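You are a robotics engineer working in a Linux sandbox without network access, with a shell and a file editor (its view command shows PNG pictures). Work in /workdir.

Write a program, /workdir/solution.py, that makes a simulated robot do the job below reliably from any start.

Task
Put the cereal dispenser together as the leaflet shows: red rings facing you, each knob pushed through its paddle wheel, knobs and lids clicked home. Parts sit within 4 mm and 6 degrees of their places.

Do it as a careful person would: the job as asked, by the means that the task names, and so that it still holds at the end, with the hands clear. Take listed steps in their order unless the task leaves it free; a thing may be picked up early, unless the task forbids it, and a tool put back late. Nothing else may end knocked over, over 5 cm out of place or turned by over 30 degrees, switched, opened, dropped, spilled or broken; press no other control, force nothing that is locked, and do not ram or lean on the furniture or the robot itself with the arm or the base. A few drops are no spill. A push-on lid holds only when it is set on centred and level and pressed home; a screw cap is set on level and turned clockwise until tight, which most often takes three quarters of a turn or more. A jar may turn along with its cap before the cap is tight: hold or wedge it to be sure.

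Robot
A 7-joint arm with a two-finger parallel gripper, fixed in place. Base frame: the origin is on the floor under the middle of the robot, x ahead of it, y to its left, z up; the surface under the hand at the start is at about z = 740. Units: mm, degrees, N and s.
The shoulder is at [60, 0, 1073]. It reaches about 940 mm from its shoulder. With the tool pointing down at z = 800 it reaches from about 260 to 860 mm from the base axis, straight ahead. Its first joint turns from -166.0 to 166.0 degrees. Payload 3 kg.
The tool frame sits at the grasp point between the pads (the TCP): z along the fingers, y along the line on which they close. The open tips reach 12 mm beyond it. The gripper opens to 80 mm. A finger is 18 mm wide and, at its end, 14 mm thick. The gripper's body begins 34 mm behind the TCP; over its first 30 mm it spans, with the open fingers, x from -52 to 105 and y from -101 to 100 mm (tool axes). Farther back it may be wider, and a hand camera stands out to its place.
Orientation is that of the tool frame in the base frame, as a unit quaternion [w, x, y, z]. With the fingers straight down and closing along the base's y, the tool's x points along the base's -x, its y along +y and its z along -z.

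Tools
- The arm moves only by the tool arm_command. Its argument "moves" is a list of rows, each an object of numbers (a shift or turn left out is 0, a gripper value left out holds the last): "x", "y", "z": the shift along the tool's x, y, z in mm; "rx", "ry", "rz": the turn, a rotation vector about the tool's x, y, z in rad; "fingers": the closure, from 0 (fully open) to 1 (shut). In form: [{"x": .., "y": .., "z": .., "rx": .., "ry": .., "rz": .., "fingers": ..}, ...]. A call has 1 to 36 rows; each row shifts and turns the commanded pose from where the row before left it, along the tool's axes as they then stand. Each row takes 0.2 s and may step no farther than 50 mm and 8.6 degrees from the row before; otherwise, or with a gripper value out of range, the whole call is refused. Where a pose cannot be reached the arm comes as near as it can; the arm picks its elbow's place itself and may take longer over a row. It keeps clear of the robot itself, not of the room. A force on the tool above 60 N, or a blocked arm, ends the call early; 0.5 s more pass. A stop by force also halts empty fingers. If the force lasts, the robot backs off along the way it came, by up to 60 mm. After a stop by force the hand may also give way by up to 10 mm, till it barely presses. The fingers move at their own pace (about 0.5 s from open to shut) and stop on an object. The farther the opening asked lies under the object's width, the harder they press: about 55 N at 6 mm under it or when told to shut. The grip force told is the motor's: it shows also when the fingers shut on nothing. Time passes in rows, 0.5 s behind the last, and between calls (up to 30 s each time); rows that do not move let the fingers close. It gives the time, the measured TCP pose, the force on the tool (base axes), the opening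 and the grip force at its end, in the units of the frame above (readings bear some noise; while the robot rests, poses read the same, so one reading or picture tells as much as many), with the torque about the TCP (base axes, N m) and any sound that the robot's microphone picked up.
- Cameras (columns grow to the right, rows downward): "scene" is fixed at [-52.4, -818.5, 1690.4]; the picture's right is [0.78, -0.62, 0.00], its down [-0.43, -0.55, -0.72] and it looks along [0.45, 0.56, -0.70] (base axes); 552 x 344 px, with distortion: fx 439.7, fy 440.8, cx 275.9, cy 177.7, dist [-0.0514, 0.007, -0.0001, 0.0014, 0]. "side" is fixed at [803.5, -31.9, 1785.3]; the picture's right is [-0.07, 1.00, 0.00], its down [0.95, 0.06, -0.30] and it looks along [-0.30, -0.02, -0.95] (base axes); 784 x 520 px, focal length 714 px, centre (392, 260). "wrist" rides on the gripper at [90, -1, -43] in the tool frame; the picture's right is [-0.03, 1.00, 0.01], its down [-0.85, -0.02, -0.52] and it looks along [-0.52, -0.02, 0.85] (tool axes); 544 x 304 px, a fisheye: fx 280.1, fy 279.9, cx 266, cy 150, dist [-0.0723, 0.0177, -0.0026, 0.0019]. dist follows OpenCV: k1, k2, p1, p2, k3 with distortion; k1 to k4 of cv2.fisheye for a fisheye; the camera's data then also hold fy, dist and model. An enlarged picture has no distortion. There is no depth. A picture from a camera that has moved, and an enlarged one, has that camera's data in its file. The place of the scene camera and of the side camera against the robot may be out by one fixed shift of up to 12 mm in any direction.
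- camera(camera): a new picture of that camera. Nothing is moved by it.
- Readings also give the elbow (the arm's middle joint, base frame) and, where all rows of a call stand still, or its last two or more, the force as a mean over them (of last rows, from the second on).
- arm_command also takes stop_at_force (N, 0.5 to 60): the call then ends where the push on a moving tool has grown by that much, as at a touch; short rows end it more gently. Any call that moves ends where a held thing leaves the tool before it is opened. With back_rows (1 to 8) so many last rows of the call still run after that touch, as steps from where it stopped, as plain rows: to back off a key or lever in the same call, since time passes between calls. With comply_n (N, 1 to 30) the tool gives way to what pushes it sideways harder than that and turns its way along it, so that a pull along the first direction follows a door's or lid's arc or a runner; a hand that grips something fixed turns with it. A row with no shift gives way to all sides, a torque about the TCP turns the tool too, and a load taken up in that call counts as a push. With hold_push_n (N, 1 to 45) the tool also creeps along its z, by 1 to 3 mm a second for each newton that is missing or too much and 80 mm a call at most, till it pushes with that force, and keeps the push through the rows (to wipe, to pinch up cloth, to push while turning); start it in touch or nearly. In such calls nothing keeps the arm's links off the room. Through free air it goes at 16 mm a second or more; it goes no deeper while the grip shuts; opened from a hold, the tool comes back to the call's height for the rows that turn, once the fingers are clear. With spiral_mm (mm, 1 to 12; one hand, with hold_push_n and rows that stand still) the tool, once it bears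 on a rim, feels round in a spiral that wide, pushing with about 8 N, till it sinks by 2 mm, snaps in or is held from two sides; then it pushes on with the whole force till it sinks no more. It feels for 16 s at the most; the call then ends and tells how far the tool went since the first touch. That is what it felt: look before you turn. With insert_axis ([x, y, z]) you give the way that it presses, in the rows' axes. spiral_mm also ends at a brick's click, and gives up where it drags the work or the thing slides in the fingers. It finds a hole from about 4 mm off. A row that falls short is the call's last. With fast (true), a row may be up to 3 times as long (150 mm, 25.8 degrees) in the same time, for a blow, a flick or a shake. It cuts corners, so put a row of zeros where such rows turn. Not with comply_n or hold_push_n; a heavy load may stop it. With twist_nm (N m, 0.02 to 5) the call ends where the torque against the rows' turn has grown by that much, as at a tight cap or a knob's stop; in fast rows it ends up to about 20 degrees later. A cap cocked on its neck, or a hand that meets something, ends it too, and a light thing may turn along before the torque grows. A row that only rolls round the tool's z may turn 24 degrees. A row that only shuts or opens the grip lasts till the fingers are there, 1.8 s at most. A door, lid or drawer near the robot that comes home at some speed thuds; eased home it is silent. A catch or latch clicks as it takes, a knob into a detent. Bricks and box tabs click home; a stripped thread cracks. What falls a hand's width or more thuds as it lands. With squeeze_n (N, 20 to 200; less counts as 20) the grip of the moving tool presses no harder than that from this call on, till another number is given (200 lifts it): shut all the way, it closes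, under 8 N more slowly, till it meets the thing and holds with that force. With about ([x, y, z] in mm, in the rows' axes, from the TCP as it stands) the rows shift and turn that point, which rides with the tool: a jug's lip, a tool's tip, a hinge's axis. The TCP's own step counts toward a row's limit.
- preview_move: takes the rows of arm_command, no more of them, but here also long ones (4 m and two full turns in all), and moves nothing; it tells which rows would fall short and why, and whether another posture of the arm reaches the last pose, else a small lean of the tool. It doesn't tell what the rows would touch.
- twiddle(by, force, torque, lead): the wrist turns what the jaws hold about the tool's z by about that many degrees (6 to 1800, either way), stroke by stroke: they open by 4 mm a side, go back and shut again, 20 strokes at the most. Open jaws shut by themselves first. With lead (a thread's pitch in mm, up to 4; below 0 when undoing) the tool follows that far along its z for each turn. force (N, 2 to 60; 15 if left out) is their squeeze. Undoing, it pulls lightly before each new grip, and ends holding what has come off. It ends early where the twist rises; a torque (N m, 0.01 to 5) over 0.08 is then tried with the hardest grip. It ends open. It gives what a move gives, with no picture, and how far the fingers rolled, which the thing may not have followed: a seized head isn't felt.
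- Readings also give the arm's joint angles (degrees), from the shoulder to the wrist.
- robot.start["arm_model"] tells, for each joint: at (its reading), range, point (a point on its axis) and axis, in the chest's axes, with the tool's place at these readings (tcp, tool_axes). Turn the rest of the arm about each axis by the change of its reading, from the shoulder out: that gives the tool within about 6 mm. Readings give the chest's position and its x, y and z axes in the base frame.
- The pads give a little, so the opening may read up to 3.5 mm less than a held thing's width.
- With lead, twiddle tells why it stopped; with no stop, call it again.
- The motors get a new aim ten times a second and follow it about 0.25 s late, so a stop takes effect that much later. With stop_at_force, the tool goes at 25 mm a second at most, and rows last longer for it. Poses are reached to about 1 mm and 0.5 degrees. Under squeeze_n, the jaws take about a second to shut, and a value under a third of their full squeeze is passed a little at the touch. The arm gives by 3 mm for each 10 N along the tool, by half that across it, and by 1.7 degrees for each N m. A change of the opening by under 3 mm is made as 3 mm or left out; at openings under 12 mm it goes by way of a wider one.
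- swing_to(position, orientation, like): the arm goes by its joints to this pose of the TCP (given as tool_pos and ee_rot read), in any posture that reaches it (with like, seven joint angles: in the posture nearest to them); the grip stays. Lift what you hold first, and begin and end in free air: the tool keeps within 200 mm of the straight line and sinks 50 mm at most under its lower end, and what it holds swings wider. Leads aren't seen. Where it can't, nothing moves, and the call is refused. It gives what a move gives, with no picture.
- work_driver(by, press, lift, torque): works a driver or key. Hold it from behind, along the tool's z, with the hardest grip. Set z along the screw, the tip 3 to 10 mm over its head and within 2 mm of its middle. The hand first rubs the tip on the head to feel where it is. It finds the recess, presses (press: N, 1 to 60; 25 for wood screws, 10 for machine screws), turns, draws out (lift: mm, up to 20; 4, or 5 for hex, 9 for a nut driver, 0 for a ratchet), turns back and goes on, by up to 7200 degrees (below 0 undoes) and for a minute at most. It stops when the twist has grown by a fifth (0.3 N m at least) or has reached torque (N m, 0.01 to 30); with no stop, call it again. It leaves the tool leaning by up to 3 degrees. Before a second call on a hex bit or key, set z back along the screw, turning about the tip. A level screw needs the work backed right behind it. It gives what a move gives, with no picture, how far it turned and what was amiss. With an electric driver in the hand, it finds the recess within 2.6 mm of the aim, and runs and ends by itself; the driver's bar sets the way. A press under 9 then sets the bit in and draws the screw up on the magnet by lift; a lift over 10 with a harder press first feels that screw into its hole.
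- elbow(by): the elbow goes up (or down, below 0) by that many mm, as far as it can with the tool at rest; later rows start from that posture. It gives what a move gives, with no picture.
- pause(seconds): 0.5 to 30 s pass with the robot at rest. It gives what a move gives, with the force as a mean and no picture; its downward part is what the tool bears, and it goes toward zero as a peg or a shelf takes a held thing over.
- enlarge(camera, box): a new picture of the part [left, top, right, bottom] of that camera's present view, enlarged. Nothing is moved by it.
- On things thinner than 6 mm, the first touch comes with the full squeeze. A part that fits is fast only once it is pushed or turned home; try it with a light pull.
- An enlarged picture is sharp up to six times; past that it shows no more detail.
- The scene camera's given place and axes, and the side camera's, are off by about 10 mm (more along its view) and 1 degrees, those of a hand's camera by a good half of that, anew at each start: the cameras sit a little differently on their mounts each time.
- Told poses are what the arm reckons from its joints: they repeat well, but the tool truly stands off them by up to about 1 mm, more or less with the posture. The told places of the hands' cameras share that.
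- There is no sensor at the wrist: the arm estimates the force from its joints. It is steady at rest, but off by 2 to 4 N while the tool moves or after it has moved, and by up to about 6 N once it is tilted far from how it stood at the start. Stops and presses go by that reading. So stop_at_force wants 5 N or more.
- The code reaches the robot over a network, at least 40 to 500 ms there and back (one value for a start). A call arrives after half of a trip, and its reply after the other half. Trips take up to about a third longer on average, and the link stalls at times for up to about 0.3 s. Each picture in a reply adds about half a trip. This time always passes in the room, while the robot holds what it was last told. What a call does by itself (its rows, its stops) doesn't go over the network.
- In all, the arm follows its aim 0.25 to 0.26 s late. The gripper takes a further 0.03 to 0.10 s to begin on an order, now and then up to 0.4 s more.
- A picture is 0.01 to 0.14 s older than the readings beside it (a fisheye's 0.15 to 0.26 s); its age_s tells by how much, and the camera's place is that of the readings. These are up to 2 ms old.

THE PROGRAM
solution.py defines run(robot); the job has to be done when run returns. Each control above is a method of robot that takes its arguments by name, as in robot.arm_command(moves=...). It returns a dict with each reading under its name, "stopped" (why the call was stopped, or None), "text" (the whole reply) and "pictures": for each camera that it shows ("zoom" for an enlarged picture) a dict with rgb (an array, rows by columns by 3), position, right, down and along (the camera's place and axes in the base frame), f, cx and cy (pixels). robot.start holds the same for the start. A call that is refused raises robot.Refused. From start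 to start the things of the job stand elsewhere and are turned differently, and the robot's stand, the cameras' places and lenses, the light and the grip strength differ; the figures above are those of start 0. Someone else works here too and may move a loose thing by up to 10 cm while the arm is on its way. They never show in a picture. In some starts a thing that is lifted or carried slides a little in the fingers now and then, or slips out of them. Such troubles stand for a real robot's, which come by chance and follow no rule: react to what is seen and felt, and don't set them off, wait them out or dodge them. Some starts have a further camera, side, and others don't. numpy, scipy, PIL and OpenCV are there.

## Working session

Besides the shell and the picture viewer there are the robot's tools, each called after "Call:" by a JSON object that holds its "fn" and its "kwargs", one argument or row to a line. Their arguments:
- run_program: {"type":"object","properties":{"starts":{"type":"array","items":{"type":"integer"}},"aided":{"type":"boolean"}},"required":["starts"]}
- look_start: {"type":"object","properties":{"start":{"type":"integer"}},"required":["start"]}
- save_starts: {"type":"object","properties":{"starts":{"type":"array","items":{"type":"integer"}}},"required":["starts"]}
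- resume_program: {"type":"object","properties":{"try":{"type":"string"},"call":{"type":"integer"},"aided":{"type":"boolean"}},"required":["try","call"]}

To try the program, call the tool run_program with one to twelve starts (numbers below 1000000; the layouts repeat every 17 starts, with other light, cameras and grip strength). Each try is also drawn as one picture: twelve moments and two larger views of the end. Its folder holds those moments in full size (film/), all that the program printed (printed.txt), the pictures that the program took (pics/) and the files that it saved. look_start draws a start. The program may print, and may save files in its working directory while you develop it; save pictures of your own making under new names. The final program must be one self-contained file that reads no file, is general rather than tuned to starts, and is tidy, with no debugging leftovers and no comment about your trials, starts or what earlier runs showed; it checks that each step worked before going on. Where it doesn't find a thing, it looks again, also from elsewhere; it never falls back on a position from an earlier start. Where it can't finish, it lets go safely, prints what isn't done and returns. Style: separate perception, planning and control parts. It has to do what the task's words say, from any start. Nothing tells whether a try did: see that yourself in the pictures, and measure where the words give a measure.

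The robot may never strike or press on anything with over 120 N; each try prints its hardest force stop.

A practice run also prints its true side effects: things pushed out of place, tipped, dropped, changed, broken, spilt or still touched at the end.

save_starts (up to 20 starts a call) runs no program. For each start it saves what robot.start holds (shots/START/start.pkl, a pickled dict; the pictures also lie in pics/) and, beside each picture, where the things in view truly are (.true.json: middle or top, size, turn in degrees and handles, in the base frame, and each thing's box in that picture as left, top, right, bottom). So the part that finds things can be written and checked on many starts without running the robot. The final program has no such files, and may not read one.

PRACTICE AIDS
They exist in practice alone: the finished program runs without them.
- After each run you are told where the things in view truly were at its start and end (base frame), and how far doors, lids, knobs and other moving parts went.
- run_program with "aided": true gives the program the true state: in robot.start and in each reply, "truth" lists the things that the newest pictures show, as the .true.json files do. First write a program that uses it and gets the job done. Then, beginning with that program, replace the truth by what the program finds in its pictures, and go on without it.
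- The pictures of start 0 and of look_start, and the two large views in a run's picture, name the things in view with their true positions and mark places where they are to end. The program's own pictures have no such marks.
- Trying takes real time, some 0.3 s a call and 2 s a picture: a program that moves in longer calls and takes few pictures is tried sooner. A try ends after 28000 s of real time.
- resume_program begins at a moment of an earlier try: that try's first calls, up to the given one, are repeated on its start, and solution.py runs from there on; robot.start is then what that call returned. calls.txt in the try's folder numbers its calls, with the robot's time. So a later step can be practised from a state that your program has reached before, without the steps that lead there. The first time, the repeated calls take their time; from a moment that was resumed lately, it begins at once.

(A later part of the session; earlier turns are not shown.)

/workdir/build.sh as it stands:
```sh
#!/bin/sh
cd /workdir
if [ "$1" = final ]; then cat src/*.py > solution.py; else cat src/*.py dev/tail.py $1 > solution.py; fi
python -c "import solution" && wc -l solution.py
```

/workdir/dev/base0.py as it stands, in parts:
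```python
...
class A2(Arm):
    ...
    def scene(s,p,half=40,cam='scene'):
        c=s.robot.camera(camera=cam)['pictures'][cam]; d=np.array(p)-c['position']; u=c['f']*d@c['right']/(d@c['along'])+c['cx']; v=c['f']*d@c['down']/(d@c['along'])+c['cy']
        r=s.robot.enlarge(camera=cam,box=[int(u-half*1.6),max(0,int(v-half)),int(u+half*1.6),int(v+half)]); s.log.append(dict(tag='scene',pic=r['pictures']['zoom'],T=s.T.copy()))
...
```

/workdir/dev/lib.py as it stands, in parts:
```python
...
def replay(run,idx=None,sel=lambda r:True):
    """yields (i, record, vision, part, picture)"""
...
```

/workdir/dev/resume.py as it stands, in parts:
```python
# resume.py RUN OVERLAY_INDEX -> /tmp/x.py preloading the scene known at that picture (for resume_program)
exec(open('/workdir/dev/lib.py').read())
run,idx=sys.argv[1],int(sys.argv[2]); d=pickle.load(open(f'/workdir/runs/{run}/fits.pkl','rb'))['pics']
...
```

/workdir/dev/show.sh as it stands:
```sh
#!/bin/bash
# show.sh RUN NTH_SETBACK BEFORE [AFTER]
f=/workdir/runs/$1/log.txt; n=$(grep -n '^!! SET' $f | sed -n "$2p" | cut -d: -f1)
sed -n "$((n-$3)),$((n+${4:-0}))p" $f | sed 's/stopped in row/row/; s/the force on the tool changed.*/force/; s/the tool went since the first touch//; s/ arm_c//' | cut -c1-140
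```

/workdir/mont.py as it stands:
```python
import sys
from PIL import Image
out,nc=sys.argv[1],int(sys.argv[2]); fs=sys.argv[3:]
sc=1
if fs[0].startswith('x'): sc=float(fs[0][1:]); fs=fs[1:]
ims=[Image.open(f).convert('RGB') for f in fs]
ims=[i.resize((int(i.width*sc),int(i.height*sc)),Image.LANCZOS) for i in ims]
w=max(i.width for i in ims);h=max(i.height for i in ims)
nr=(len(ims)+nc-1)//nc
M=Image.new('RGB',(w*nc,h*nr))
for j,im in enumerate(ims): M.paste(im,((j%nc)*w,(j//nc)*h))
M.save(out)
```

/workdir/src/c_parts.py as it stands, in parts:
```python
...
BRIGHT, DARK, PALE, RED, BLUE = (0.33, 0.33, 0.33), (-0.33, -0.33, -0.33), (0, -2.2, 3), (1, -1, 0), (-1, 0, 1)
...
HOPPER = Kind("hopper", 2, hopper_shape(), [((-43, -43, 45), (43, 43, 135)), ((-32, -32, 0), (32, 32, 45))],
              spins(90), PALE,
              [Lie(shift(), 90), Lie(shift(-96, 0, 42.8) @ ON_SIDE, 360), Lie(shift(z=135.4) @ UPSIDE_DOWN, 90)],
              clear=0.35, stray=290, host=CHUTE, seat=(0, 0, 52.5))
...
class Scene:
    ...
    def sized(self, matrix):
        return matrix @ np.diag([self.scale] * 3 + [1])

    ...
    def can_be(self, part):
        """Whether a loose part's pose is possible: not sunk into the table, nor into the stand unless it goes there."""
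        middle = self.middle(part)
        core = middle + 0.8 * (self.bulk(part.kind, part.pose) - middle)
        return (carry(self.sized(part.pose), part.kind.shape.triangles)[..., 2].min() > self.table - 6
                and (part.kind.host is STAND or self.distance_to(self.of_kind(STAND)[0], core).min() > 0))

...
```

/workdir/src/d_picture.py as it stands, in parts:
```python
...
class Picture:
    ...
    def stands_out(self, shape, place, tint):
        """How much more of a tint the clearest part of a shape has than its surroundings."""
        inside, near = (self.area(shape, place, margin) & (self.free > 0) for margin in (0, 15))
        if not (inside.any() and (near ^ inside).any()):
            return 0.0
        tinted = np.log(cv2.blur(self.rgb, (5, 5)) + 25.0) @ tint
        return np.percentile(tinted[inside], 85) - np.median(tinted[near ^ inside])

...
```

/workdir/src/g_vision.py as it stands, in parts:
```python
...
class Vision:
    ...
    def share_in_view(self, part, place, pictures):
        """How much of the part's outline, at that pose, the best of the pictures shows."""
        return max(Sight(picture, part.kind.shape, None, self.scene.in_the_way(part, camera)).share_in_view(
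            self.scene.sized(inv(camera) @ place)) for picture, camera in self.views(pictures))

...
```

```bash
cd /workdir && sed -n '/^== crumb/,/^== chute/p' runs/067_start210/log.txt | grep 'tray\|pick\|^!!' | sed 's/stopped in row/row/; s/ arm_c//; s/ t[0-9]* / /' | cut -c1-115 | head -50
```

```text
== crumb tray 0
  89 fetch/pick  [507.7, -3.2, 1028.1] F [0.8, 0.8, -2.2] w 80.1  
    o25 crumb tray sup 0.37 [ 0.5 -0.6 -1.4 -0.1  0.  -0.4] at [621.7  12.  747.7] 10.6
  94 fetch/pick  [593.8, -83.2, 848.1] F [1.8, -0.4, -1.2] w 22.8  
  95 pick/creep stop8 [594.2, -83.5, 801.7] F [1.0, 0.7, -1.4] w 22.8  
    o26 crumb tray sup 0.40 [-0.5 -0.   0.6  0.  -0.   0.3] at [621.1  11.9 748.2] 10.8
  98 fetch/pick stop8 [600.3, -84.2, 763.7] F [0.5, 1.2, 1.0] w 22.8  
  99 fetch/pick  [600.2, -84.0, 763.9] F [1.1, 1.0, 0.2] w 2.8  
  100 pick/back_off  [600.1, -84.9, 808.2] F [-0.2, -1.5, -4.9] w 4.2  
  101 fit_tray/travel  [600.7, -84.6, 898.8] F [0.1, 0.4, -3.6] w 0.0  row 4: the held thing left the tool; the com
!! SETBACK travel/check_hold the crumb tray slipped out of the fingers
    o49 crumb tray sup 0.37 [0. 0. 0. 0. 0. 0.] at [541.5 -20.3 736.5] 26.2
   id crumb tray True lie 0 lean 0 floor 1
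    o51 crumb tray sup 0.43 [-0. -0. -0. -0. -0. -0.] at [543.2 -20.7 743.8] 26.8
   id crumb tray True lie 0 lean 5 floor 8
== crumb tray 0
  192 fetch/pick  [428.1, -26.3, 1028.6] F [1.8, -0.2, -2.5] w 79.8  
    o52 crumb tray sup 0.47 [ 0.1 -0.3 -0.8  0.  -0.   0.1] at [543.5 -20.9 743.1] 26.9
  197 fetch/pick  [465.8, 46.0, 836.2] F [1.9, -0.4, -2.6] w 23.1  
  198 pick/creep stop8 [465.8, 46.7, 790.0] F [1.6, -0.1, -2.2] w 23.1  
    o53 crumb tray sup 0.34 [ 0.1 -1.8 -0.4  0.  -0.   0.1] at [544.5 -22.5 742.8] 27.0
  201 fetch/pick stop8 [470.6, 44.7, 751.4] F [2.2, -0.3, 2.4] w 23.1  
  202 fetch/pick  [470.9, 44.5, 751.4] F [2.8, -0.8, 3.0] w 2.8  
  203 pick/back_off  [470.4, 44.9, 794.4] F [0.3, -0.1, -5.6] w 3.8  
  204 fit_tray/travel  [469.9, 45.3, 854.1] F [0.8, 1.1, -5.0] w 4.5  
  206 fit_tray/sight pause  [555.7, 113.8, 899.8] F [0.0, 0.7, -5.8] w 4.9  
  208 fit_tray/creep stop8 [560.8, 112.6, 820.7] F [0.6, 0.2, -4.8] w 4.9  
  209 fit_tray/creep stop8 [629.5, 100.9, 820.5] F [0.4, 0.9, -5.8] w 4.9  
  210 fit_tray/set_in  [629.2, 100.3, 818.0] F [1.8, -1.0, -6.3] w 4.9  
  211 fit_tray/set_in stop12 comp3 [629.3, 101.3, 766.0] F [1.4, 0.9, -4.7] w 2.8  
  212 fit_tray/release  [629.4, 101.1, 766.1] F [0.6, 1.3, -2.3] w 22.8  
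  213 install/fit_tray  [614.0, 104.0, 796.5] F [0.5, 2.4, -1.1] w 22.8  
  214 install/fit_tray  [614.5, 103.5, 796.4] F [0.7, 1.1, -2.6] w 80.1  
  215 install/fit_tray  [564.1, 18.5, 795.1] F [0.3, 2.1, -2.9] w 80.1 q3=-15 
  216 fit_tray/creep stop8 [564.4, 18.6, 770.1] F [0.7, -0.2, -3.7] w 80.1  
  217 install/fit_tray stop7 [630.1, 6.5, 770.0] F [0.7, 0.8, -2.3] w 80.1  row 18: the force on the tool changed b
  218 install/fit_tray  [604.0, 11.1, 789.5] F [2.2, 0.5, -1.4] w 80.1  
    o55 crumb tray sup 0.50 [ 0.3 -0.4 -1.5  0.3  0.2  0. ] at [694.1  -4.7 749.9] -10.0
```

```bash
cd /workdir && ./build.sh
```

```text
2098 solution.py
```

Call:
{"fn": "run_program", "kwargs": {
  "starts": [221,222,223,224,225,226,227,228,229,230,231,232]
}}

```text
start 221: the program ran to its end; ended at 750 s after 490 calls; force stops 0; side effects: none; picture: runs/068_start221/film.png
truly, at the start (base frame, mm): dispenser stand middle [599.0, -103.0, 798.0], turned -96.0 degrees; crumb tray middle [417.0, -48.0, 749.0], turned 80.0 degrees; chute middle [417.0, 179.0, 770.0], turned -95.0 degrees; paddle wheel middle [549.0, 245.0, 770.0], turned 87.0 degrees; clear hopper middle [658.0, 156.0, 808.0], turned -23.0 degrees; chute middle [461.0, 256.0, 770.0], turned -74.0 degrees; paddle wheel middle [544.0, 165.0, 770.0], turned 87.0 degrees; clear hopper middle [669.0, 302.0, 808.0], turned 43.0 degrees; wing knob middle [389.0, -242.0, 748.0], turned -118.0 degrees; square lid middle [595.0, -340.0, 757.0], turned -96.0 degrees; wing knob middle [317.0, -316.0, 748.0], turned -92.0 degrees; square lid middle [425.0, -344.0, 757.0], turned -105.0 degrees; wheel rest middle [547.0, 205.0, 746.0], turned -93.0 degrees
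truly, at the end (base frame, mm): dispenser stand middle [606.0, -104.0, 798.0], turned -95.0 degrees; crumb tray middle [595.0, -103.0, 765.0], turned 85.0 degrees; chute middle [613.0, -48.0, 865.0], turned -95.0 degrees; paddle wheel middle [614.0, -48.0, 882.0], turned 85.0 degrees; clear hopper middle [603.0, -161.0, 956.0], turned -6.0 degrees; chute middle [604.0, -161.0, 865.0], turned -96.0 degrees; paddle wheel middle [604.0, -161.0, 882.0], turned 84.0 degrees; clear hopper middle [613.0, -48.0, 956.0], turned -95.0 degrees; wing knob middle [595.0, -47.0, 882.0], turned -95.0 degrees; square lid middle [603.0, -161.0, 1033.0], turned -6.0 degrees; wing knob middle [585.0, -159.0, 882.0], turned -96.0 degrees; square lid middle [613.0, -48.0, 1033.0], turned -5.0 degrees
The dispenser is put together.

start 222: the program ran to its end; ended at 909 s after 479 calls; force stops 0; side effects: none; picture: runs/068_start222/film.png
truly, at the start (base frame, mm): dispenser stand middle [699.0, 111.0, 799.0], turned -76.0 degrees; crumb tray middle [506.0, 79.0, 753.0], turned -94.0 degrees; chute middle [515.0, 244.0, 773.0], turned -113.0 degrees; paddle wheel middle [550.0, 393.0, 773.0], turned 86.0 degrees; clear hopper middle [896.0, 204.0, 808.0], turned -143.0 degrees; chute middle [464.0, 411.0, 773.0], turned -105.0 degrees; paddle wheel middle [545.0, 318.0, 773.0], turned 86.0 degrees; clear hopper middle [682.0, 434.0, 808.0], turned 82.0 degrees; wing knob middle [448.0, -68.0, 752.0], turned -92.0 degrees; square lid middle [689.0, -116.0, 761.0], turned 150.0 degrees; wing knob middle [512.0, -130.0, 752.0], turned -99.0 degrees; square lid middle [577.0, -239.0, 761.0], turned -171.0 degrees; wheel rest middle [547.0, 355.0, 751.0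], turned -94.0 degrees
truly, at the end (base frame, mm): dispenser stand middle [702.0, 112.0, 799.0], turned -76.0 degrees; crumb tray middle [692.0, 110.0, 768.0], turned -76.0 degrees; chute middle [717.0, 62.0, 862.0], turned -76.0 degrees; paddle wheel middle [693.0, 164.0, 877.0], turned 104.0 degrees; clear hopper middle [692.0, 164.0, 947.0], turned -166.0 degrees; chute middle [692.0, 163.0, 862.0], turned -76.0 degrees; paddle wheel middle [718.0, 62.0, 877.0], turned -76.0 degrees; clear hopper middle [716.0, 63.0, 947.0], turned 104.0 degrees; wing knob middle [676.0, 159.0, 878.0], turned -76.0 degrees; square lid middle [692.0, 164.0, 1018.0], turned -166.0 degrees; wing knob middle [701.0, 58.0, 878.0], turned -76.0 degrees; square lid middle [716.0, 63.0, 1018.0], turned -76.0 degrees
The dispenser is put together.

start 223: the program ran to its end; ended at 1449 s after 784 calls; force stops 0; side effects: none; picture: runs/068_start223/film.png
truly, at the start (base frame, mm): dispenser stand middle [522.0, 242.0, 798.0], turned -83.0 degrees; crumb tray middle [356.0, 185.0, 746.0], turned -75.0 degrees; chute middle [314.0, 401.0, 768.0], turned -46.0 degrees; paddle wheel middle [410.0, 512.0, 768.0], turned 103.0 degrees; clear hopper middle [528.0, 498.0, 808.0], turned -2.0 degrees; chute middle [272.0, 537.0, 768.0], turned -119.0 degrees; paddle wheel middle [430.0, 429.0, 768.0], turned 103.0 degrees; clear hopper middle [555.0, 626.0, 808.0], turned 8.0 degrees; wing knob middle [412.0, 38.0, 744.0], turned -35.0 degrees; square lid middle [569.0, 31.0, 754.0], turned -91.0 degrees; wing knob middle [409.0, -62.0, 744.0], turned -85.0 degrees; square lid middle [524.0, -146.0, 754.0], turned -113.0 degrees
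truly, at the end (base frame, mm): dispenser stand middle [523.0, 242.0, 798.0], turned -82.0 degrees; crumb tray middle [512.0, 240.0, 763.0], turned -82.0 degrees; chute middle [534.0, 182.0, 870.0], turned -83.0 degrees; paddle wheel middle [534.0, 182.0, 888.0], turned 97.0 degrees; clear hopper middle [518.0, 302.0, 967.0], turned -83.0 degrees; chute middle [518.0, 302.0, 870.0], turned -83.0 degrees; paddle wheel middle [519.0, 302.0, 888.0], turned -83.0 degrees; clear hopper middle [535.0, 182.0, 967.0], turned 7.0 degrees; wing knob middle [515.0, 180.0, 888.0], turned -83.0 degrees; square lid middle [535.0, 182.0, 1049.0], turned 7.0 degrees; wing knob middle [499.0, 300.0, 888.0], turned -83.0 degrees; square lid middle [518.0, 302.0, 1049.0], turned -83.0 degrees
Setback: the paddle wheel slipped out of the fingers.
Setback: the hopper does not go into its seat.
Setback: the lid slipped out of the fingers.
The dispenser is put together.

start 224: the program ran to its end; ended at 774 s after 512 calls; force stops 0; side effects: none; picture: runs/068_start224/film.png
truly, at the start (base frame, mm): dispenser stand middle [745.0, -11.0, 800.0], turned 76.0 degrees; crumb tray middle [574.0, 90.0, 751.0], turned -83.0 degrees; chute middle [508.0, 280.0, 773.0], turned -85.0 degrees; paddle wheel middle [680.0, 363.0, 773.0], turned 103.0 degrees; clear hopper middle [884.0, 381.0, 810.0], turned 92.0 degrees; chute middle [587.0, 455.0, 773.0], turned -113.0 degrees; paddle wheel middle [698.0, 284.0, 773.0], turned 103.0 degrees; clear hopper middle [754.0, 470.0, 810.0], turned 110.0 degrees; wing knob middle [540.0, -87.0, 750.0], turned -105.0 degrees; square lid middle [718.0, -282.0, 759.0], turned 37.0 degrees; wing knob middle [554.0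, -172.0, 750.0], turned -109.0 degrees; square lid middle [448.0, -233.0, 759.0], turned 172.0 degrees; wheel rest middle [689.0, 324.0, 749.0], turned -77.0 degrees
truly, at the end (base frame, mm): dispenser stand middle [747.0, -10.0, 800.0], turned -104.0 degrees; crumb tray middle [737.0, -7.0, 768.0], turned -104.0 degrees; chute middle [736.0, -65.0, 869.0], turned -104.0 degrees; paddle wheel middle [763.0, 44.0, 885.0], turned 76.0 degrees; clear hopper middle [763.0, 44.0, 960.0], turned -14.0 degrees; chute middle [762.0, 44.0, 869.0], turned -104.0 degrees; paddle wheel middle [737.0, -66.0, 885.0], turned 76.0 degrees; clear hopper middle [736.0, -65.0, 960.0], turned -14.0 degrees; wing knob middle [745.0, 49.0, 886.0], turned -104.0 degrees; square lid middle [763.0, 44.0, 1037.0], turned 76.0 degrees; wing knob middle [719.0, -61.0, 886.0], turned -104.0 degrees; square lid middle [736.0, -65.0, 1037.0], turned -104.0 degrees
The dispenser is put together.

start 225: the program ran to its end; ended at 823 s after 481 calls; force stops 0; side effects: none; picture: runs/068_start225/film.png
truly, at the start (base frame, mm): dispenser stand middle [694.0, 72.0, 804.0], turned -75.0 degrees; crumb tray middle [513.0, 32.0, 757.0], turned -62.0 degrees; chute middle [426.0, 266.0, 778.0], turned -79.0 degrees; paddle wheel middle [567.0, 344.0, 778.0], turned 82.0 degrees; clear hopper middle [834.0, 345.0, 814.0], turned 40.0 degrees; chute middle [560.0, 453.0, 778.0], turned -36.0 degrees; paddle wheel middle [561.0, 267.0, 778.0], turned 82.0 degrees; clear hopper middle [697.0, 453.0, 814.0], turned -154.0 degrees; wing knob middle [489.0, -129.0, 756.0], turned -72.0 degrees; square lid middle [760.0, -235.0, 765.0], turned -62.0 degrees;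 wing knob middle [545.0, -262.0, 756.0], turned -95.0 degrees; square lid middle [602.0, -171.0, 765.0], turned -105.0 degrees; thumb nut middle [598.0, -367.0, 757.0], turned -106.0 degrees; thumb nut middle [532.0, -409.0, 757.0], turned -89.0 degrees
truly, at the end (base frame, mm): dispenser stand middle [694.0, 73.0, 804.0], turned -75.0 degrees; crumb tray middle [684.0, 70.0, 773.0], turned -75.0 degrees; chute middle [711.0, 21.0, 871.0], turned -75.0 degrees; paddle wheel middle [712.0, 21.0, 887.0], turned -75.0 degrees; clear hopper middle [682.0, 127.0, 959.0], turned 14.0 degrees; chute middle [683.0, 127.0, 871.0], turned -75.0 degrees; paddle wheel middle [684.0, 127.0, 887.0], turned -75.0 degrees; clear hopper middle [710.0, 21.0, 959.0], turned -165.0 degrees; wing knob middle [666.0, 122.0, 887.0], turned -75.0 degrees; square lid middle [710.0, 21.0, 1034.0], turned 14.0 degrees; wing knob middle [694.0, 16.0, 887.0], turned -75.0 degrees; square lid middle [682.0, 127.0, 1034.0], turned -76.0 degrees
The dispenser is put together.

start 226: the program ran to its end; ended at 860 s after 497 calls; force stops 0; side effects: none; picture: runs/068_start226/film.png
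truly, at the start (base frame, mm): dispenser stand middle [624.0, 184.0, 798.0], turned -90.0 degrees; crumb tray middle [369.0, 113.0, 747.0], turned -76.0 degrees; chute middle [304.0, 290.0, 769.0], turned -50.0 degrees; paddle wheel middle [408.0, 449.0, 769.0], turned 81.0 degrees; clear hopper middle [525.0, 412.0, 809.0], turned -94.0 degrees; chute middle [274.0, 451.0, 769.0], turned -58.0 degrees; paddle wheel middle [395.0, 366.0, 769.0], turned 81.0 degrees; clear hopper middle [648.0, 411.0, 809.0], turned 4.0 degrees; wing knob middle [374.0, -68.0, 746.0], turned -106.0 degrees; square lid middle [662.0, -55.0, 756.0], turned -162.0 degrees; wing knob middle [468.0, -211.0, 746.0], turned -79.0 degrees; square lid middle [623.0, -204.0, 756.0], turned -174.0 degrees
truly, at the end (base frame, mm): dispenser stand middle [626.0, 183.0, 798.0], turned -90.0 degrees; crumb tray middle [615.0, 183.0, 764.0], turned -90.0 degrees; chute middle [628.0, 124.0, 869.0], turned -91.0 degrees; paddle wheel middle [630.0, 242.0, 887.0], turned 90.0 degrees; clear hopper middle [627.0, 123.0, 964.0], turned -91.0 degrees; chute middle [629.0, 242.0, 869.0], turned -90.0 degrees; paddle wheel middle [629.0, 124.0, 887.0], turned 89.0 degrees; clear hopper middle [628.0, 241.0, 964.0], turned -90.0 degrees; wing knob middle [609.0, 124.0, 887.0], turned -91.0 degrees; square lid middle [627.0, 123.0, 1045.0], turned -90.0 degrees; wing knob middle [610.0, 242.0, 887.0], turned -90.0 degrees; square lid middle [628.0, 241.0, 1045.0], turned -90.0 degrees
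The dispenser is put together.

start 227: the program ran to its end; ended at 1702 s after 918 calls; force stops 0; side effects: none; picture: runs/068_start227/film.png
truly, at the start (base frame, mm): dispenser stand middle [701.0, -6.0, 788.0], turned -99.0 degrees; crumb tray middle [521.0, 13.0, 743.0], turned -72.0 degrees; chute middle [498.0, 170.0, 763.0], turned -74.0 degrees; paddle wheel middle [600.0, 409.0, 763.0], turned 102.0 degrees; clear hopper middle [866.0, 278.0, 798.0], turned -139.0 degrees; chute middle [484.0, 317.0, 763.0], turned -91.0 degrees; paddle wheel middle [609.0, 334.0, 763.0], turned 99.0 degrees; clear hopper middle [698.0, 351.0, 798.0], turned 102.0 degrees; wing knob middle [466.0, -126.0, 742.0], turned -79.0 degrees; square lid middle [702.0, -242.0, 750.0], turned 125.0 degrees; wing knob middle [459.0, -241.0, 742.0], turned -67.0 degrees; square lid middle [592.0, -194.0, 750.0], turned 167.0 degrees
truly, at the end (base frame, mm): dispenser stand middle [707.0, -6.0, 788.0], turned -100.0 degrees; crumb tray middle [697.0, -3.0, 758.0], turned -100.0 degrees; chute middle [718.0, 45.0, 852.0], turned -100.0 degrees; paddle wheel middle [719.0, 45.0, 867.0], turned 80.0 degrees; clear hopper middle [866.0, 278.0, 798.0], turned -139.0 degrees; chute middle [700.0, -59.0, 852.0], turned -100.0 degrees; paddle wheel middle [700.0, -59.0, 867.0], turned 80.0 degrees; clear hopper middle [698.0, 351.0, 798.0], turned 102.0 degrees; wing knob middle [702.0, 48.0, 868.0], turned -100.0 degrees; square lid middle [702.0, -242.0, 750.0], turned 125.0 degrees; wing knob middle [606.0, -205.0, 785.0], turned 38.0 degrees; square lid middle [591.0, -193.0, 750.0], turned 167.0 degrees
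Setback: the chute is not where it was.
Setback: the wing knob slipped out of the fingers.
Setback: the wing knob slipped out of the fingers.
Setback: not found: wing knob.
Setback: not found: wing knob.
Not done: wing knob (right), hopper (right), hopper (left), lid (left), lid (right).

start 228: the program ran to its end; ended at 972 s after 581 calls; force stops 0; side effects: none; picture: runs/068_start228/film.png
truly, at the start (base frame, mm): dispenser stand middle [736.0, 99.0, 804.0], turned -107.0 degrees; crumb tray middle [542.0, 179.0, 753.0], turned -98.0 degrees; chute middle [546.0, 341.0, 775.0], turned -88.0 degrees; paddle wheel middle [727.0, 381.0, 775.0], turned 58.0 degrees; clear hopper middle [894.0, 298.0, 815.0], turned 8.0 degrees; chute middle [585.0, 488.0, 775.0], turned -96.0 degrees; paddle wheel middle [681.0, 310.0, 775.0], turned 58.0 degrees; clear hopper middle [798.0, 493.0, 815.0], turned 159.0 degrees; wing knob middle [517.0, -5.0, 752.0], turned -117.0 degrees; square lid middle [757.0, -226.0, 761.0], turned 165.0 degrees; wing knob middle [501.0, -131.0, 752.0], turned -97.0 degrees; square lid middle [634.0, -158.0, 761.0], turned -89.0 degrees
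truly, at the end (base frame, mm): dispenser stand middle [736.0, 99.0, 804.0], turned -107.0 degrees; crumb tray middle [726.0, 103.0, 770.0], turned -107.0 degrees; chute middle [720.0, 41.0, 876.0], turned -106.0 degrees; paddle wheel middle [721.0, 41.0, 894.0], turned 74.0 degrees; clear hopper middle [719.0, 41.0, 972.0], turned -16.0 degrees; chute middle [757.0, 154.0, 876.0], turned -107.0 degrees; paddle wheel middle [758.0, 154.0, 894.0], turned 73.0 degrees; clear hopper middle [756.0, 154.0, 972.0], turned 72.0 degrees; wing knob middle [738.0, 160.0, 894.0], turned -107.0 degrees; square lid middle [719.0, 41.0, 1054.0], turned 164.0 degrees; wing knob middle [702.0, 47.0, 894.0], turned -106.0 degrees; square lid middle [756.0, 154.0, 1054.0], turned -107.0 degrees
Setback: the wing knob is not where it was.
The dispenser is put together.

start 229: the program ran to its end; ended at 901 s after 551 calls; force stops 0; side effects: none; picture: runs/068_start229/film.png
truly, at the start (base frame, mm): dispenser stand middle [564.0, 233.0, 793.0], turned -81.0 degrees; crumb tray middle [380.0, 252.0, 741.0], turned -86.0 degrees; chute middle [273.0, 449.0, 764.0], turned -77.0 degrees; paddle wheel middle [395.0, 522.0, 764.0], turned 97.0 degrees; clear hopper middle [758.0, 535.0, 804.0], turned -175.0 degrees; chute middle [336.0, 637.0, 764.0], turned -81.0 degrees; paddle wheel middle [405.0, 437.0, 764.0], turned 97.0 degrees; clear hopper middle [526.0, 621.0, 804.0], turned -4.0 degrees; wing knob middle [403.0, 80.0, 740.0], turned -41.0 degrees; square lid middle [670.0, 3.0, 750.0], turned 98.0 degrees; wing knob middle [477.0, 11.0, 740.0], turned -63.0 degrees; square lid middle [532.0, -50.0, 750.0], turned -133.0 degrees; wheel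 rest middle [400.0, 480.0, 739.0], turned -83.0 degrees; leaflet middle [864.0, 103.0, 873.0], turned -77.0 degrees
truly, at the end (base frame, mm): dispenser stand middle [564.0, 233.0, 793.0], turned -81.0 degrees; crumb tray middle [553.0, 231.0, 759.0], turned -81.0 degrees; chute middle [577.0, 174.0, 865.0], turned -81.0 degrees; paddle wheel middle [578.0, 174.0, 883.0], turned 99.0 degrees; clear hopper middle [557.0, 291.0, 962.0], turned 100.0 degrees; chute middle [558.0, 292.0, 865.0], turned -80.0 degrees; paddle wheel middle [559.0, 292.0, 883.0], turned 100.0 degrees; clear hopper middle [576.0, 174.0, 962.0], turned -81.0 degrees; wing knob middle [558.0, 172.0, 883.0], turned -81.0 degrees; square lid middle [576.0, 174.0, 1044.0], turned -171.0 degrees; wing knob middle [538.0, 289.0, 883.0], turned -80.0 degrees; square lid middle [557.0, 291.0, 1044.0], turned -80.0 degrees
The dispenser is put together.

start 230: the program ran to its end; ended at 804 s after 484 calls; force stops 0; side effects: none; picture: runs/068_start230/film.png
truly, at the start (base frame, mm): dispenser stand middle [550.0, 95.0, 803.0], turned -78.0 degrees; crumb tray middle [375.0, 49.0, 758.0], turned -78.0 degrees; chute middle [339.0, 262.0, 777.0], turned -64.0 degrees; paddle wheel middle [433.0, 368.0, 778.0], turned 101.0 degrees; clear hopper middle [623.0, 310.0, 813.0], turned 162.0 degrees; chute middle [322.0, 428.0, 777.0], turned -83.0 degrees; paddle wheel middle [447.0, 295.0, 778.0], turned 101.0 degrees; clear hopper middle [552.0, 431.0, 813.0], turned 84.0 degrees; wing knob middle [414.0, -93.0, 757.0], turned -87.0 degrees; square lid middle [551.0, -104.0, 765.0], turned -21.0 degrees; wing knob middle [373.0, -164.0, 757.0], turned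 -82.0 degrees; square lid middle [442.0, -251.0, 765.0], turned 54.0 degrees; wheel rest middle [440.0, 331.0, 756.0], turned -79.0 degrees
truly, at the end (base frame, mm): dispenser stand middle [552.0, 94.0, 803.0], turned -78.0 degrees; crumb tray middle [542.0, 90.0, 773.0], turned 102.0 degrees; chute middle [565.0, 43.0, 866.0], turned -78.0 degrees; paddle wheel middle [545.0, 146.0, 882.0], turned 102.0 degrees; clear hopper middle [565.0, 42.0, 951.0], turned 102.0 degrees; chute middle [544.0, 146.0, 866.0], turned -78.0 degrees; paddle wheel middle [566.0, 43.0, 882.0], turned -78.0 degrees; clear hopper middle [544.0, 146.0, 951.0], turned 12.0 degrees; wing knob middle [527.0, 142.0, 882.0], turned -78.0 degrees; square lid middle [565.0, 42.0, 1023.0], turned 12.0 degrees; wing knob middle [548.0, 39.0, 882.0], turned -78.0 degrees; square lid middle [544.0, 146.0, 1023.0], turned 102.0 degrees
The dispenser is put together.

start 231: the program ran to its end; ended at 1546 s after 885 calls; force stops 0; side effects: none; picture: runs/068_start231/film.png
truly, at the start (base frame, mm): dispenser stand middle [672.0, 229.0, 803.0], turned -121.0 degrees; crumb tray middle [440.0, 262.0, 753.0], turned -64.0 degrees; chute middle [497.0, 478.0, 774.0], turned -92.0 degrees; paddle wheel middle [566.0, 562.0, 774.0], turned 135.0 degrees; clear hopper middle [436.0, 633.0, 813.0], turned -60.0 degrees; chute middle [364.0, 477.0, 774.0], turned -76.0 degrees; paddle wheel middle [625.0, 504.0, 774.0], turned -44.0 degrees; clear hopper middle [737.0, 494.0, 813.0], turned 84.0 degrees; wing knob middle [479.0, 69.0, 752.0], turned -94.0 degrees; square lid middle [746.0, -14.0, 761.0], turned -18.0 degrees; wing knob middle [582.0, -26.0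, 752.0], turned -100.0 degrees; square lid middle [509.0, -117.0, 761.0], turned 160.0 degrees
truly, at the end (base frame, mm): dispenser stand middle [672.0, 229.0, 803.0], turned -121.0 degrees; crumb tray middle [663.0, 235.0, 769.0], turned -121.0 degrees; chute middle [704.0, 277.0, 872.0], turned -120.0 degrees; paddle wheel middle [645.0, 178.0, 890.0], turned 59.0 degrees; clear hopper middle [646.0, 179.0, 966.0], turned -121.0 degrees; chute middle [646.0, 178.0, 872.0], turned -121.0 degrees; paddle wheel middle [705.0, 277.0, 890.0], turned -120.0 degrees; clear hopper middle [720.0, 268.0, 969.0], turned -30.0 degrees; wing knob middle [687.0, 287.0, 890.0], turned -120.0 degrees; square lid middle [746.0, -14.0, 761.0], turned -18.0 degrees; wing knob middle [629.0, 188.0, 890.0], turned -121.0 degrees; square lid middle [509.0, -117.0, 761.0], turned 160.0 degrees
Setback: the hopper is not in its place.
Setback: not found: hopper.
Setback: not found: hopper.
Not done: hopper (left), lid (left), lid (right).

start 232: the program ran to its end; ended at 1321 s after 782 calls; force stops 0; side effects: cd wheel0 was dropped, not set down; picture: runs/068_start232/film.png
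truly, at the start (base frame, mm): dispenser stand middle [654.0, -87.0, 791.0], turned -86.0 degrees; crumb tray middle [463.0, -18.0, 742.0], turned -104.0 degrees; chute middle [443.0, 167.0, 763.0], turned -98.0 degrees; paddle wheel middle [601.0, 260.0, 763.0], turned 66.0 degrees; clear hopper middle [777.0, 115.0, 801.0], turned 108.0 degrees; chute middle [504.0, 295.0, 763.0], turned -111.0 degrees; paddle wheel middle [568.0, 187.0, 763.0], turned 66.0 degrees; clear hopper middle [713.0, 281.0, 801.0], turned -100.0 degrees; wing knob middle [410.0, -167.0, 741.0], turned -64.0 degrees; square lid middle [626.0, -339.0, 750.0], turned 95.0 degrees; wing knob middle [494.0, -295.0, 741.0], turned -96.0 degrees; square lid middle [468.0, -388.0, 750.0], turned 155.0 degrees; thumb nut middle [346.0, -458.0, 742.0], turned -127.0 degrees
truly, at the end (base frame, mm): dispenser stand middle [656.0, -87.0, 791.0], turned -85.0 degrees; crumb tray middle [645.0, -86.0, 758.0], turned -85.0 degrees; chute middle [663.0, -143.0, 859.0], turned -86.0 degrees; paddle wheel middle [580.0, 240.0, 765.0], turned 132.0 degrees; clear hopper middle [777.0, 115.0, 801.0], turned 108.0 degrees; chute middle [654.0, -30.0, 859.0], turned -85.0 degrees; paddle wheel middle [663.0, -143.0, 876.0], turned -86.0 degrees; clear hopper middle [713.0, 281.0, 801.0], turned -100.0 degrees; wing knob middle [410.0, -167.0, 741.0], turned -64.0 degrees; square lid middle [626.0, -339.0, 750.0], turned 95.0 degrees; wing knob middle [494.0, -295.0, 741.0], turned -96.0 degrees; square lid middle [468.0, -388.0, 750.0], turned 155.0 degrees
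Setback: the chute slipped out of the fingers.
Setback: the paddle wheel slipped out of the fingers.
Setback: not found: paddle wheel.
Setback: not found: paddle wheel.
Not done: paddle wheel (left), wing knob (left), wing knob (right), hopper (right), hopper (left), lid (left), lid (right).
```

```bash
cd /workdir; dev/show.sh 068_start231 1 26 0 | sed 's/ t[0-9]* / /' | cut -c1-110; sed -n "$(grep -n '^!! SET' runs/068_start231/log.txt | head -1 | cut -d: -f1),\$p" runs/068_start231/log.txt | grep -A1 'hopper sup' | grep 'at \[ *[67].* 2[0-9][0-9]\.' | cut -c1-100 | head
```

```text
    o90 hopper* sup 0.41 [ 5.6 -0.3  2.4  0.1 -9.1 -0.3] at [717.1 269.  911.1] -120.4
  408 hold_at/creep stop8 [725.2, 315.2, 1041.8] F [-0.5, 0.7, 0.4] w 3.1  
  409 lower/set_in  [725.8, 315.4, 1041.2] F [-0.9, 1.2, 4.7] w 3.1  
  410 lower/set_in stop12 comp3 [726.0, 316.4, 1041.2] F [-0.1, 0.0, 1.2] w 3.1  row 5: force
  411 lower/set_in hold12 spir4 [729.1, 320.9, 1031.9] F [-0.4, -0.1, 1.2] w 3.1  : [3.4, 4.0, -9.2] | row 4: 
    o91 hopper* sup 0.24 [ 0.7 -0.1  0.1  0.1 -0.2  0. ] at [711.5 279.4 904.2] -117.3
    o92 hopper* sup 0.38 [ 6.1  0.   1.6  0.2  4.2 -0.4] at [698.4 286.1 902.3] -116.9
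  414 fit_hopper/lower  [729.3, 321.1, 1039.5] F [-1.4, 0.8, -3.2] w 3.1  
  415 hold_at/creep stop8 [731.0, 312.0, 1041.5] F [-1.7, 0.6, -1.8] w 3.1  
    o93 hopper* sup 0.38 [ 0.2 -0.2 -0.4 -0.4 -0.2  0.2] at [705.  278.5 911.3] -121.0
    o94 hopper* sup 0.49 [ 4.1 -0.2 -2.8 -0.6 -4.  -0. ] at [709.1 276.4 913. ] -120.7
  418 hold_at/creep stop8 [731.2, 312.1, 1041.4] F [-1.4, 0.1, -2.1] w 3.1  
  419 lower/set_in  [731.4, 312.3, 1039.6] F [-1.5, 0.4, -0.6] w 3.1  
  420 lower/set_in stop12 comp3 [731.1, 312.9, 1029.0] F [1.7, 1.2, 9.0] w 3.1  
  421 fit_hopper/release  [731.1, 312.5, 1029.1] F [0.4, 0.3, 1.1] w 17.2  
  422 install/back_off  [726.0, 315.7, 1063.3] F [-1.8, 0.7, -1.1] w 17.2  
  423 hover/travel  [726.0, 315.5, 1092.7] F [-0.6, 0.8, -0.5] w 17.2  
  424 travel/swing swing  [726.0, 315.2, 1108.2] F [-0.2, 0.9, -0.7] w 17.2  
  425 install  [726.0, 315.2, 1108.1] F [-0.3, 0.9, -0.5] w 79.6  
    o95 hopper sup 0.31 [-6.1  1.2  2.6  1.2  2.7  1.1] at [699.4 281.8 899. ] -29.7
  428 travel/swing swing  [690.6, 237.4, 1188.3] F [1.1, 0.1, -0.5] w 79.6  
    o96 hopper sup 0.30 [ 1.5 -3.4  1.9 -2.6  1.3  0.2] at [703.6 273.9 898.3] -30.6
  431 travel/swing swing  [719.8, 232.1, 1190.6] F [0.3, 0.2, -1.0] w 79.6  
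    o97 hopper sup 0.20 [-2.2  0.6  2.7 -0.4  2.  -1.7] at [702.4 279.3 899.1] -32.5
  434 travel/swing swing  [669.1, 265.0, 1185.3] F [0.0, -1.3, -0.1] w 79.6  
    o98 hopper sup 0.27 [-5.3 -0.1  2.6  0.5  1.4  1.9] at [699.4 280.3 899. ] -28.8
!! SETBACK install the hopper is not in its place
    o102 hopper sup 0.52 [-0. -0. -0. -0. -0.  0.] at [708.6 274.2 901.1] -30.5
```

```bash
cd /workdir && dev/show.sh 068_start231 1 46 -27 | sed 's/ t[0-9]* / /' | cut -c1-110; sed -n "$(grep -n '^!! SET' runs/068_start231/log.txt | head -1 | cut -d: -f1),\$p" runs/068_start231/log.txt | grep 'hopper\|!!' | head -12 | cut -c1-100; R=runs/068_start231; python3 mont.py /tmp/m.png 4 x0.5 $R/o0{87,88,89,90,93,94,96}.jpg $R/o102.jpg
```

```text
    o83 hopper sup 0.59 [-0.   0.7 -0.  -0.   0.2 -0.1] at [645.7 178.7 896.3] -30.8
== hopper 1
  386 fetch/pick  [623.8, 141.8, 1101.9] F [-0.3, 0.4, -0.6] w 80.1  
  387 travel/swing swing  [693.0, 483.0, 1043.0] F [0.3, -0.6, -0.1] w 80.1  
  388 hover/travel stop12 [693.1, 483.3, 954.0] F [-0.2, -1.1, 1.8] w 80.1  
    o84 hopper sup 0.64 [ 1.9  1.9 -0.5  0.   0.  -0.2] at [739.1 495.2 743.5] -6.1
  392 fetch/pick  [693.0, 483.3, 954.1] F [-0.2, -1.1, 1.8] w 17.3  
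  393 pick/creep stop8 [694.6, 485.0, 908.0] F [-1.4, -1.2, 1.5] w 17.3  
    o85 hopper sup 0.54 [-0.3  0.2  0.1  0.   0.   0.1] at [738.8 495.4 743.6] -6.0
  396 fetch/pick stop8 [696.0, 494.1, 868.2] F [0.1, -1.1, 1.2] w 17.3  
  397 fetch/pick  [696.1, 494.1, 868.3] F [0.0, -1.2, 1.1] w 3.1  
  398 pick/back_off  [695.4, 494.0, 913.4] F [0.0, -0.4, -1.4] w 3.1  
  399 bring/travel  [695.6, 494.2, 943.2] F [-0.9, -1.0, -1.6] w 3.1  
  400 travel/swing swing  [721.6, 316.1, 1156.2] F [-1.1, 0.7, -1.9] w 3.1  
    o86 chute sup 0.79 [-0.7  0.1 -0.   0.   0.   0. ] at [704.  277.6 842.1] -30.8
    o87 hopper* sup 0.53 [-0.3 -0.2  0.6 -0.3  0.2  0. ] at [ 705.2  278.  1030.3] -120.7
    o88 hopper* sup 0.54 [-0.4 -0.2  1.  -0.2  0.2  0.1] at [ 705.2  277.8 1029.9] -120.8
  404 lower/creep stop8 [721.1, 317.6, 1155.3] F [-1.6, 1.0, -0.3] w 3.1  
  405 hold_at/creep stop8 [721.4, 316.9, 1037.0] F [0.1, 0.9, -0.4] w 3.1  
    o89 hopper* sup 0.33 [-0.2 -0.2  0.4 -0.1  0.4 -0.1] at [704.1 277.4 911.6] -120.6
!! SETBACK install the hopper is not in its place
    o100 hopper sup 0.69 [ 1.2  1.3 -4.6  0.  -0.3 -0.1] at [646.9 178.8 892.1] -30.8
    o102 hopper sup 0.52 [-0. -0. -0. -0. -0.  0.] at [708.6 274.2 901.1] -30.5
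   id hopper False lie 0 lean 11 floor 157
    o108 hopper sup 0.28 [ 0.  0.  0.  0. -0.  0.] at [891.3 355.6 883.4] -167.6
   id hopper False lie 2 lean 0 floor -1
    o110 hopper sup 0.31 [-0.  0.  0.  0.  0.  0.] at [301.6  81.1 744.4] 10.6
   id hopper False lie 0 lean 0 floor 1
    o112 hopper sup 0.33 [-0.  0.  0.  0.  0.  0.] at [298.8 123.5 744.6] 10.6
   id hopper False lie 0 lean 0 floor 1
    o114 hopper sup 0.24 [ 0.  0.  0. -0.  0.  0.] at [920.8  53.9 787.8] 12.1
   id hopper False lie 1 lean 0 floor -0
```

View /tmp/m.png

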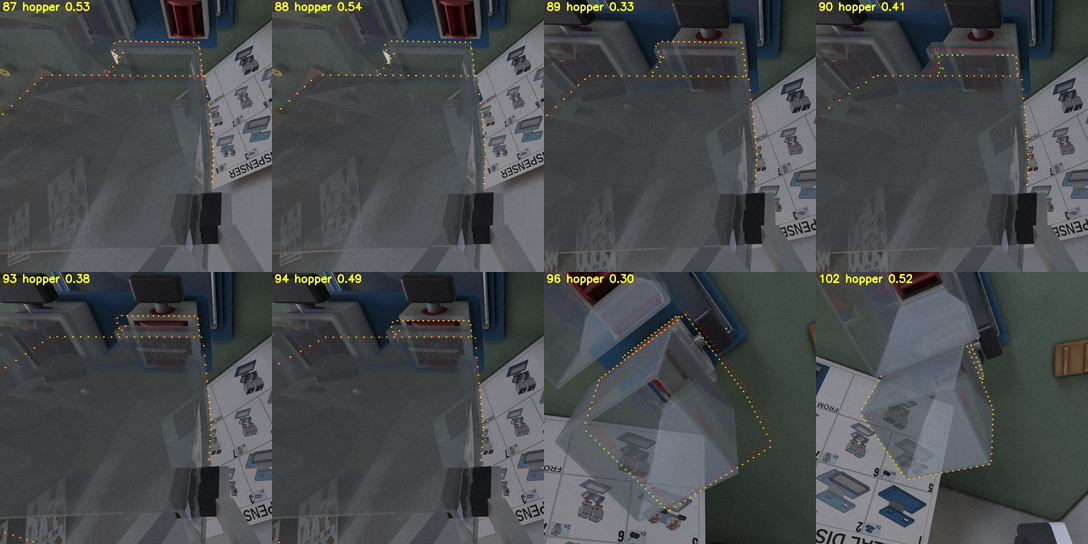

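```bash
cd /workdir && cat > /tmp/t.py <<'EOF'
import re,glob,numpy as np
pat=re.compile(r'o(\d+) ([a-z ]+)\* sup ([\d.]+) \[([^\]]*)\] at \[([^\]]*)\]')
n=0
for f in sorted(glob.glob('/workdir/runs/0[56]*/log.txt')):
    L=open(f).read().split('\n')
    for k,(a,b) in enumerate(zip(L,L[1:])):
        A,B=pat.search(a),pat.search(b)
        if A and B and A[2]=='hopper':
            n+=1; d=np.array(B[4].split(),float); s0,s1=float(A[3]),float(B[3])
            if (np.linalg.norm(d[:3])>2.5 or abs(d[4])>2.5) and (s1>s0+0.04 or s0<0.36):
                print(f.split('/')[3].replace('_start',':'),A[1],s0,s1,d[[0,2,4]],'z',B[5].split()[2],'hold' if 'hold_at' in L[k-1] else '',end=' | ')
print(n)
EOF
python3 /tmp/t.py
```

```text
055:144 130 0.58 0.69 [ 8.2  4.  12.1] z 938.4  | 055:144 138 0.29 0.69 [2.8 4.1 7.7] z 892.2  | 055:144 165 0.26 0.86 [-0.2  4.5  3.1] z 842.3  | 055:144 178 0.31 0.85 [0.1 4.6 3.1] z 842.3  | 055:144 191 0.28 0.84 [0.3 4.6 3.2] z 841.8  | 056:160 75 0.52 0.57 [-3.2  4.   4. ] z 954.2  | 056:163 96 0.24 0.44 [-2.5  7.   5.8] z 946.1  | 056:163 104 0.32 0.38 [-1.7  3.3  4. ] z 897.3  | 056:163 132 0.46 0.57 [-3.9  6.2  5.6] z 946.9  | 057:161 97 0.43 0.51 [-3.5  1.6  0.1] z 906.8 hold | 057:170 77 0.6 0.65 [ 3.  -4.6 -0.6] z 909.5 hold | 058:173 107 0.45 0.67 [-3.5 -2.2  1.1] z 948.1  | 059:183 99 0.51 0.57 [-3.4 -0.1 -0.9] z 888.4  | 059:184 113 0.5 0.55 [  7.7   0.  -10.1] z 935.9  | 061:190 84 0.66 0.72 [ 4.3  3.3 -6.5] z 943.7  | 061:191 131 0.39 0.44 [-5.8  0.6  4.9] z 909.4 hold | 061:200 108 0.65 0.73 [-0.6  2.6  0. ] z 938.7  | 063:212 114 0.47 0.57 [-3.6  1.6  0.2] z 907.1 hold | 063:218 112 0.47 0.52 [-6.4  3.6  2.8] z 891.9 hold | 068:223 120 0.6 0.67 [-0.2  6.1  0.2] z 983.3  | 068:223 122 0.53 0.59 [-2.4  4.9  0.2] z 905.9 hold | 068:223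 126 0.53 0.62 [-3.   5.7  0.4] z 905.1 hold | 068:228 107 0.64 0.72 [-4.3  5.   4.8] z 911.9 hold | 068:231 89 0.33 0.41 [ 5.6  2.4 -9.1] z 911.1 hold | 068:231 91 0.24 0.38 [6.1 1.6 4.2] z 902.3  | 068:231 93 0.38 0.49 [ 4.1 -2.8 -4. ] z 913. hold | 450
```

```bash
cd /workdir && cat > /tmp/t.py <<'EOF'
import re,glob,numpy as np
pat=re.compile(r'o(\d+) ([a-z ]+)\* sup ([\d.]+) \[([^\]]*)\] at \[([^\]]*)\]')
for f in sorted(glob.glob('/workdir/runs/0[56]*/log.txt')):
    L=open(f).read().split('\n')
    for k,(a,b) in enumerate(zip(L,L[1:])):
        A,B=pat.search(a),pat.search(b)
        if A and B and A[2]!='hopper':
            d=np.array(B[4].split(),float)-np.array(A[4].split(),float); s0,s1=float(A[3]),float(B[3]); ang=np.linalg.norm(d[3:])
            clear={'stand':.25,'wing knob':.4,'lid':.38,'crumb tray':.25}.get(A[2],.45)
            old=s1>s0+(0.08 if d[2]>2 else .22) or s0<=clear; new=s1>s0+(min(.22,0.05+ang/100) if d[2]>2 else .22) or s0<=.8*clear
            if old!=new and (s1>clear or new): print(f.split('/')[3].replace('_start',':'),A[1],A[2][-5:],s0,s1,d.round().astype(int),'NEW' if new else 'old',end=' | ')
exec(open('/workdir/dev/lib.py').read())
R=list(replay('068_start231',[101,102]))
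for i,r,v,part,p in R: print(p.stands_out(HOPPER.shape,v.scene.sized(inv(p.tool@v.mount)@part.pose),PALE),v.scene.can_be(part),v.share_in_view(part,part.pose,[p]))
EOF
python3 /tmp/t.py
```

```text
056:154 57 wheel 0.43 0.64 [  0   0   0   0 -12   0] old | 0.05327980513805031 True 1.0
0.10184008330074512 True 0.6470588235294118
```

```bash
cd /workdir && for s in 227:3:knob 232:2:wheel; do IFS=: read a b c <<< "$s"; dev/show.sh 068_start$a $b 2 0;  sed -n "$(grep -n '^!! SET' runs/068_start$a/log.txt | sed -n ${b}p | cut -d: -f1),\$p" runs/068_start$a/log.txt | grep "$c" | sed 's/\[[^]]*\] at//; s/wing knob//; s/paddle wheel//' | tr -s ' ' | head -31 | tr '\n' ';'; echo; done
```

```text
  531 t951 pick/back_off  [469.9, -272.7, 793.6] F [0.1, 1.3, -1.6] w 38.4  
  532 t954 bring/travel  [603.2, -276.4, 944.4] F [-0.1, 0.6, -1.6] w 0.0  heard: thud | row 7: the held thing left the tool; the commanded 
!! SETBACK travel/check_hold the wing knob slipped out of the fingers
!! SETBACK travel/check_hold the slipped out of the fingers; o121 sup 0.18 [ 640.9 -237. 755.6] -45.6; id False lie 1 lean 0 floor -1; o123 sup 0.16 [ 494.2 -375.5 757.3] 32.7; id False lie 1 lean 0 floor 1; o125 sup 0.26 [ 852.4 -197.5 745.9] -9.1; id False lie 2 lean 0 floor 0; o127 sup 0.19 [853.4 -45.2 756.2] -91.6; id False lie 1 lean 0 floor -0; o129 sup 0.14 [ 498.2 -508.8 743.6] -32.2; id False lie 0 lean 0 floor 0; o131 sup 0.17 [393.5 147.5 742.8] 88.0; id False lie 0 lean 0 floor -0; o133 sup 0.18 [177.8 126.5 756.4] -93.9; id False lie 1 lean 0 floor -0; o135 sup 0.15 [170.2 136.2 756.4] -94.1; id False lie 1 lean 0 floor 0; o137 sup 0.28 [ 852.4 -202.6 743.2] 83.8; id False lie 0 lean 0 floor 0; o139 sup 0.23 [ 855.9 -106.9 746.3] 170.7; id False lie 2 lean 0 floor 0; o141 sup 0.18 [ 637.3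 -422. 756.1] -109.3; id False lie 1 lean 0 floor -0; o143 sup 0.16 [ 494. -375.6 757. ] 32.8; id False lie 1 lean 0 floor 1; o145 sup 0.16 [ 503.3 -504.4 756.1] -42.3; id False lie 1 lean 0 floor -0; o147 sup 0.23 [ 849.8 -145.8 746.3] -9.1; id False lie 2 lean 0 floor 0; o149 sup 0.19 [ 636.6 -418.5 756.1] -106.0; id False lie 1 lean 0 floor -0;
  357 t572 pick/back_off  [583.1, 267.8, 810.8] F [0.5, -0.7, -2.1] w 43.4  
  358 t574 bring/travel  [583.7, 267.8, 871.6] F [0.5, -1.2, -0.6] w 0.0  row 2: the held thing left the tool; the commanded pose is now t
!! SETBACK travel/check_hold the paddle wheel slipped out of the fingers
!! SETBACK travel/check_hold the slipped out of the fingers; o83 sup 0.53 [579.3 239.2 767.1] 31.3; id False lie 0 lean 5 floor 4; o93 sup 0.52 [579.6 239.2 766.8] 31.3; id False lie 0 lean 5 floor 3; o95 sup 0.20 [ 518.7 -507.2 765.2] 83.3; id False lie 0 lean 0 floor 1; o97 sup 0.19 [ 587.6 -563.3 763.5] 171.5; id False lie 0 lean 0 floor -0; o99 sup 0.20 [ 559.9 -527.9 763.3] 167.8; id False lie 0 lean 0 floor -0; o101 sup 0.20 [556.9 191.6 764.7] 65.5; id False lie 0 lean 0 floor 1; o103 sup 0.49 [579.6 239.3 766.3] 31.3; id False lie 0 lean 5 floor 3; o105 sup 0.20 [ 518.6 -507.5 764. ] 82.7; id False lie 0 lean 0 floor 0; o107 sup 0.20 [558.6 184.1 755.9] 63.5; id False lie 0 lean 0 floor -8; o109 sup 0.20 [ 584. -572.1 754.9] 168.9; id False lie 0 lean 0 floor -9; o111 sup 0.51 [579.4 239.2 766.7] 31.3; id False lie 0 lean 5 floor 3; o113 sup 0.19 [ 589.6 -555.5 763.2] 167.7; id False lie 0 lean 0 floor -1; o115 sup 0.19 [ 559.4 -527.6 763.9] 168.1; id False lie 0 lean 0 floor 0; o117 sup 0.50 [ 725.7 -166.8 775.1] 4.4; id False lie 0 lean 14 floor 12; o119 sup 0.25 [ 692.4 -179.8 777.3] 94.9; id False lie 0 lean 11 floor 14;
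```

```bash
cd /workdir && R=runs/068_start232; Q=runs/068_start227; grep 'lid sup' $Q/log.txt | tail -4 | cut -c1-90; python3 mont.py /tmp/m.png 4 x0.55 $R/o0{82,83}.jpg $Q/o1{20,21}.jpg
```

```text
    o117 lid sup 0.65 [ 0.  0.  0.  0.  0. -0.] at [ 591.2 -192.8  735.5] 76.6
    o119 lid sup 0.58 [-0.  0.  0.  0.  0.  0.] at [ 702.2 -241.5  735.8] 35.6
    o158 lid sup 0.66 [0. 0. 0. 0. 0. 0.] at [ 591.3 -192.5  736. ] 76.6
    o160 lid sup 0.62 [-0.  0.  0.  0.  0.  0.] at [ 702.2 -241.6  736. ] 35.6
```

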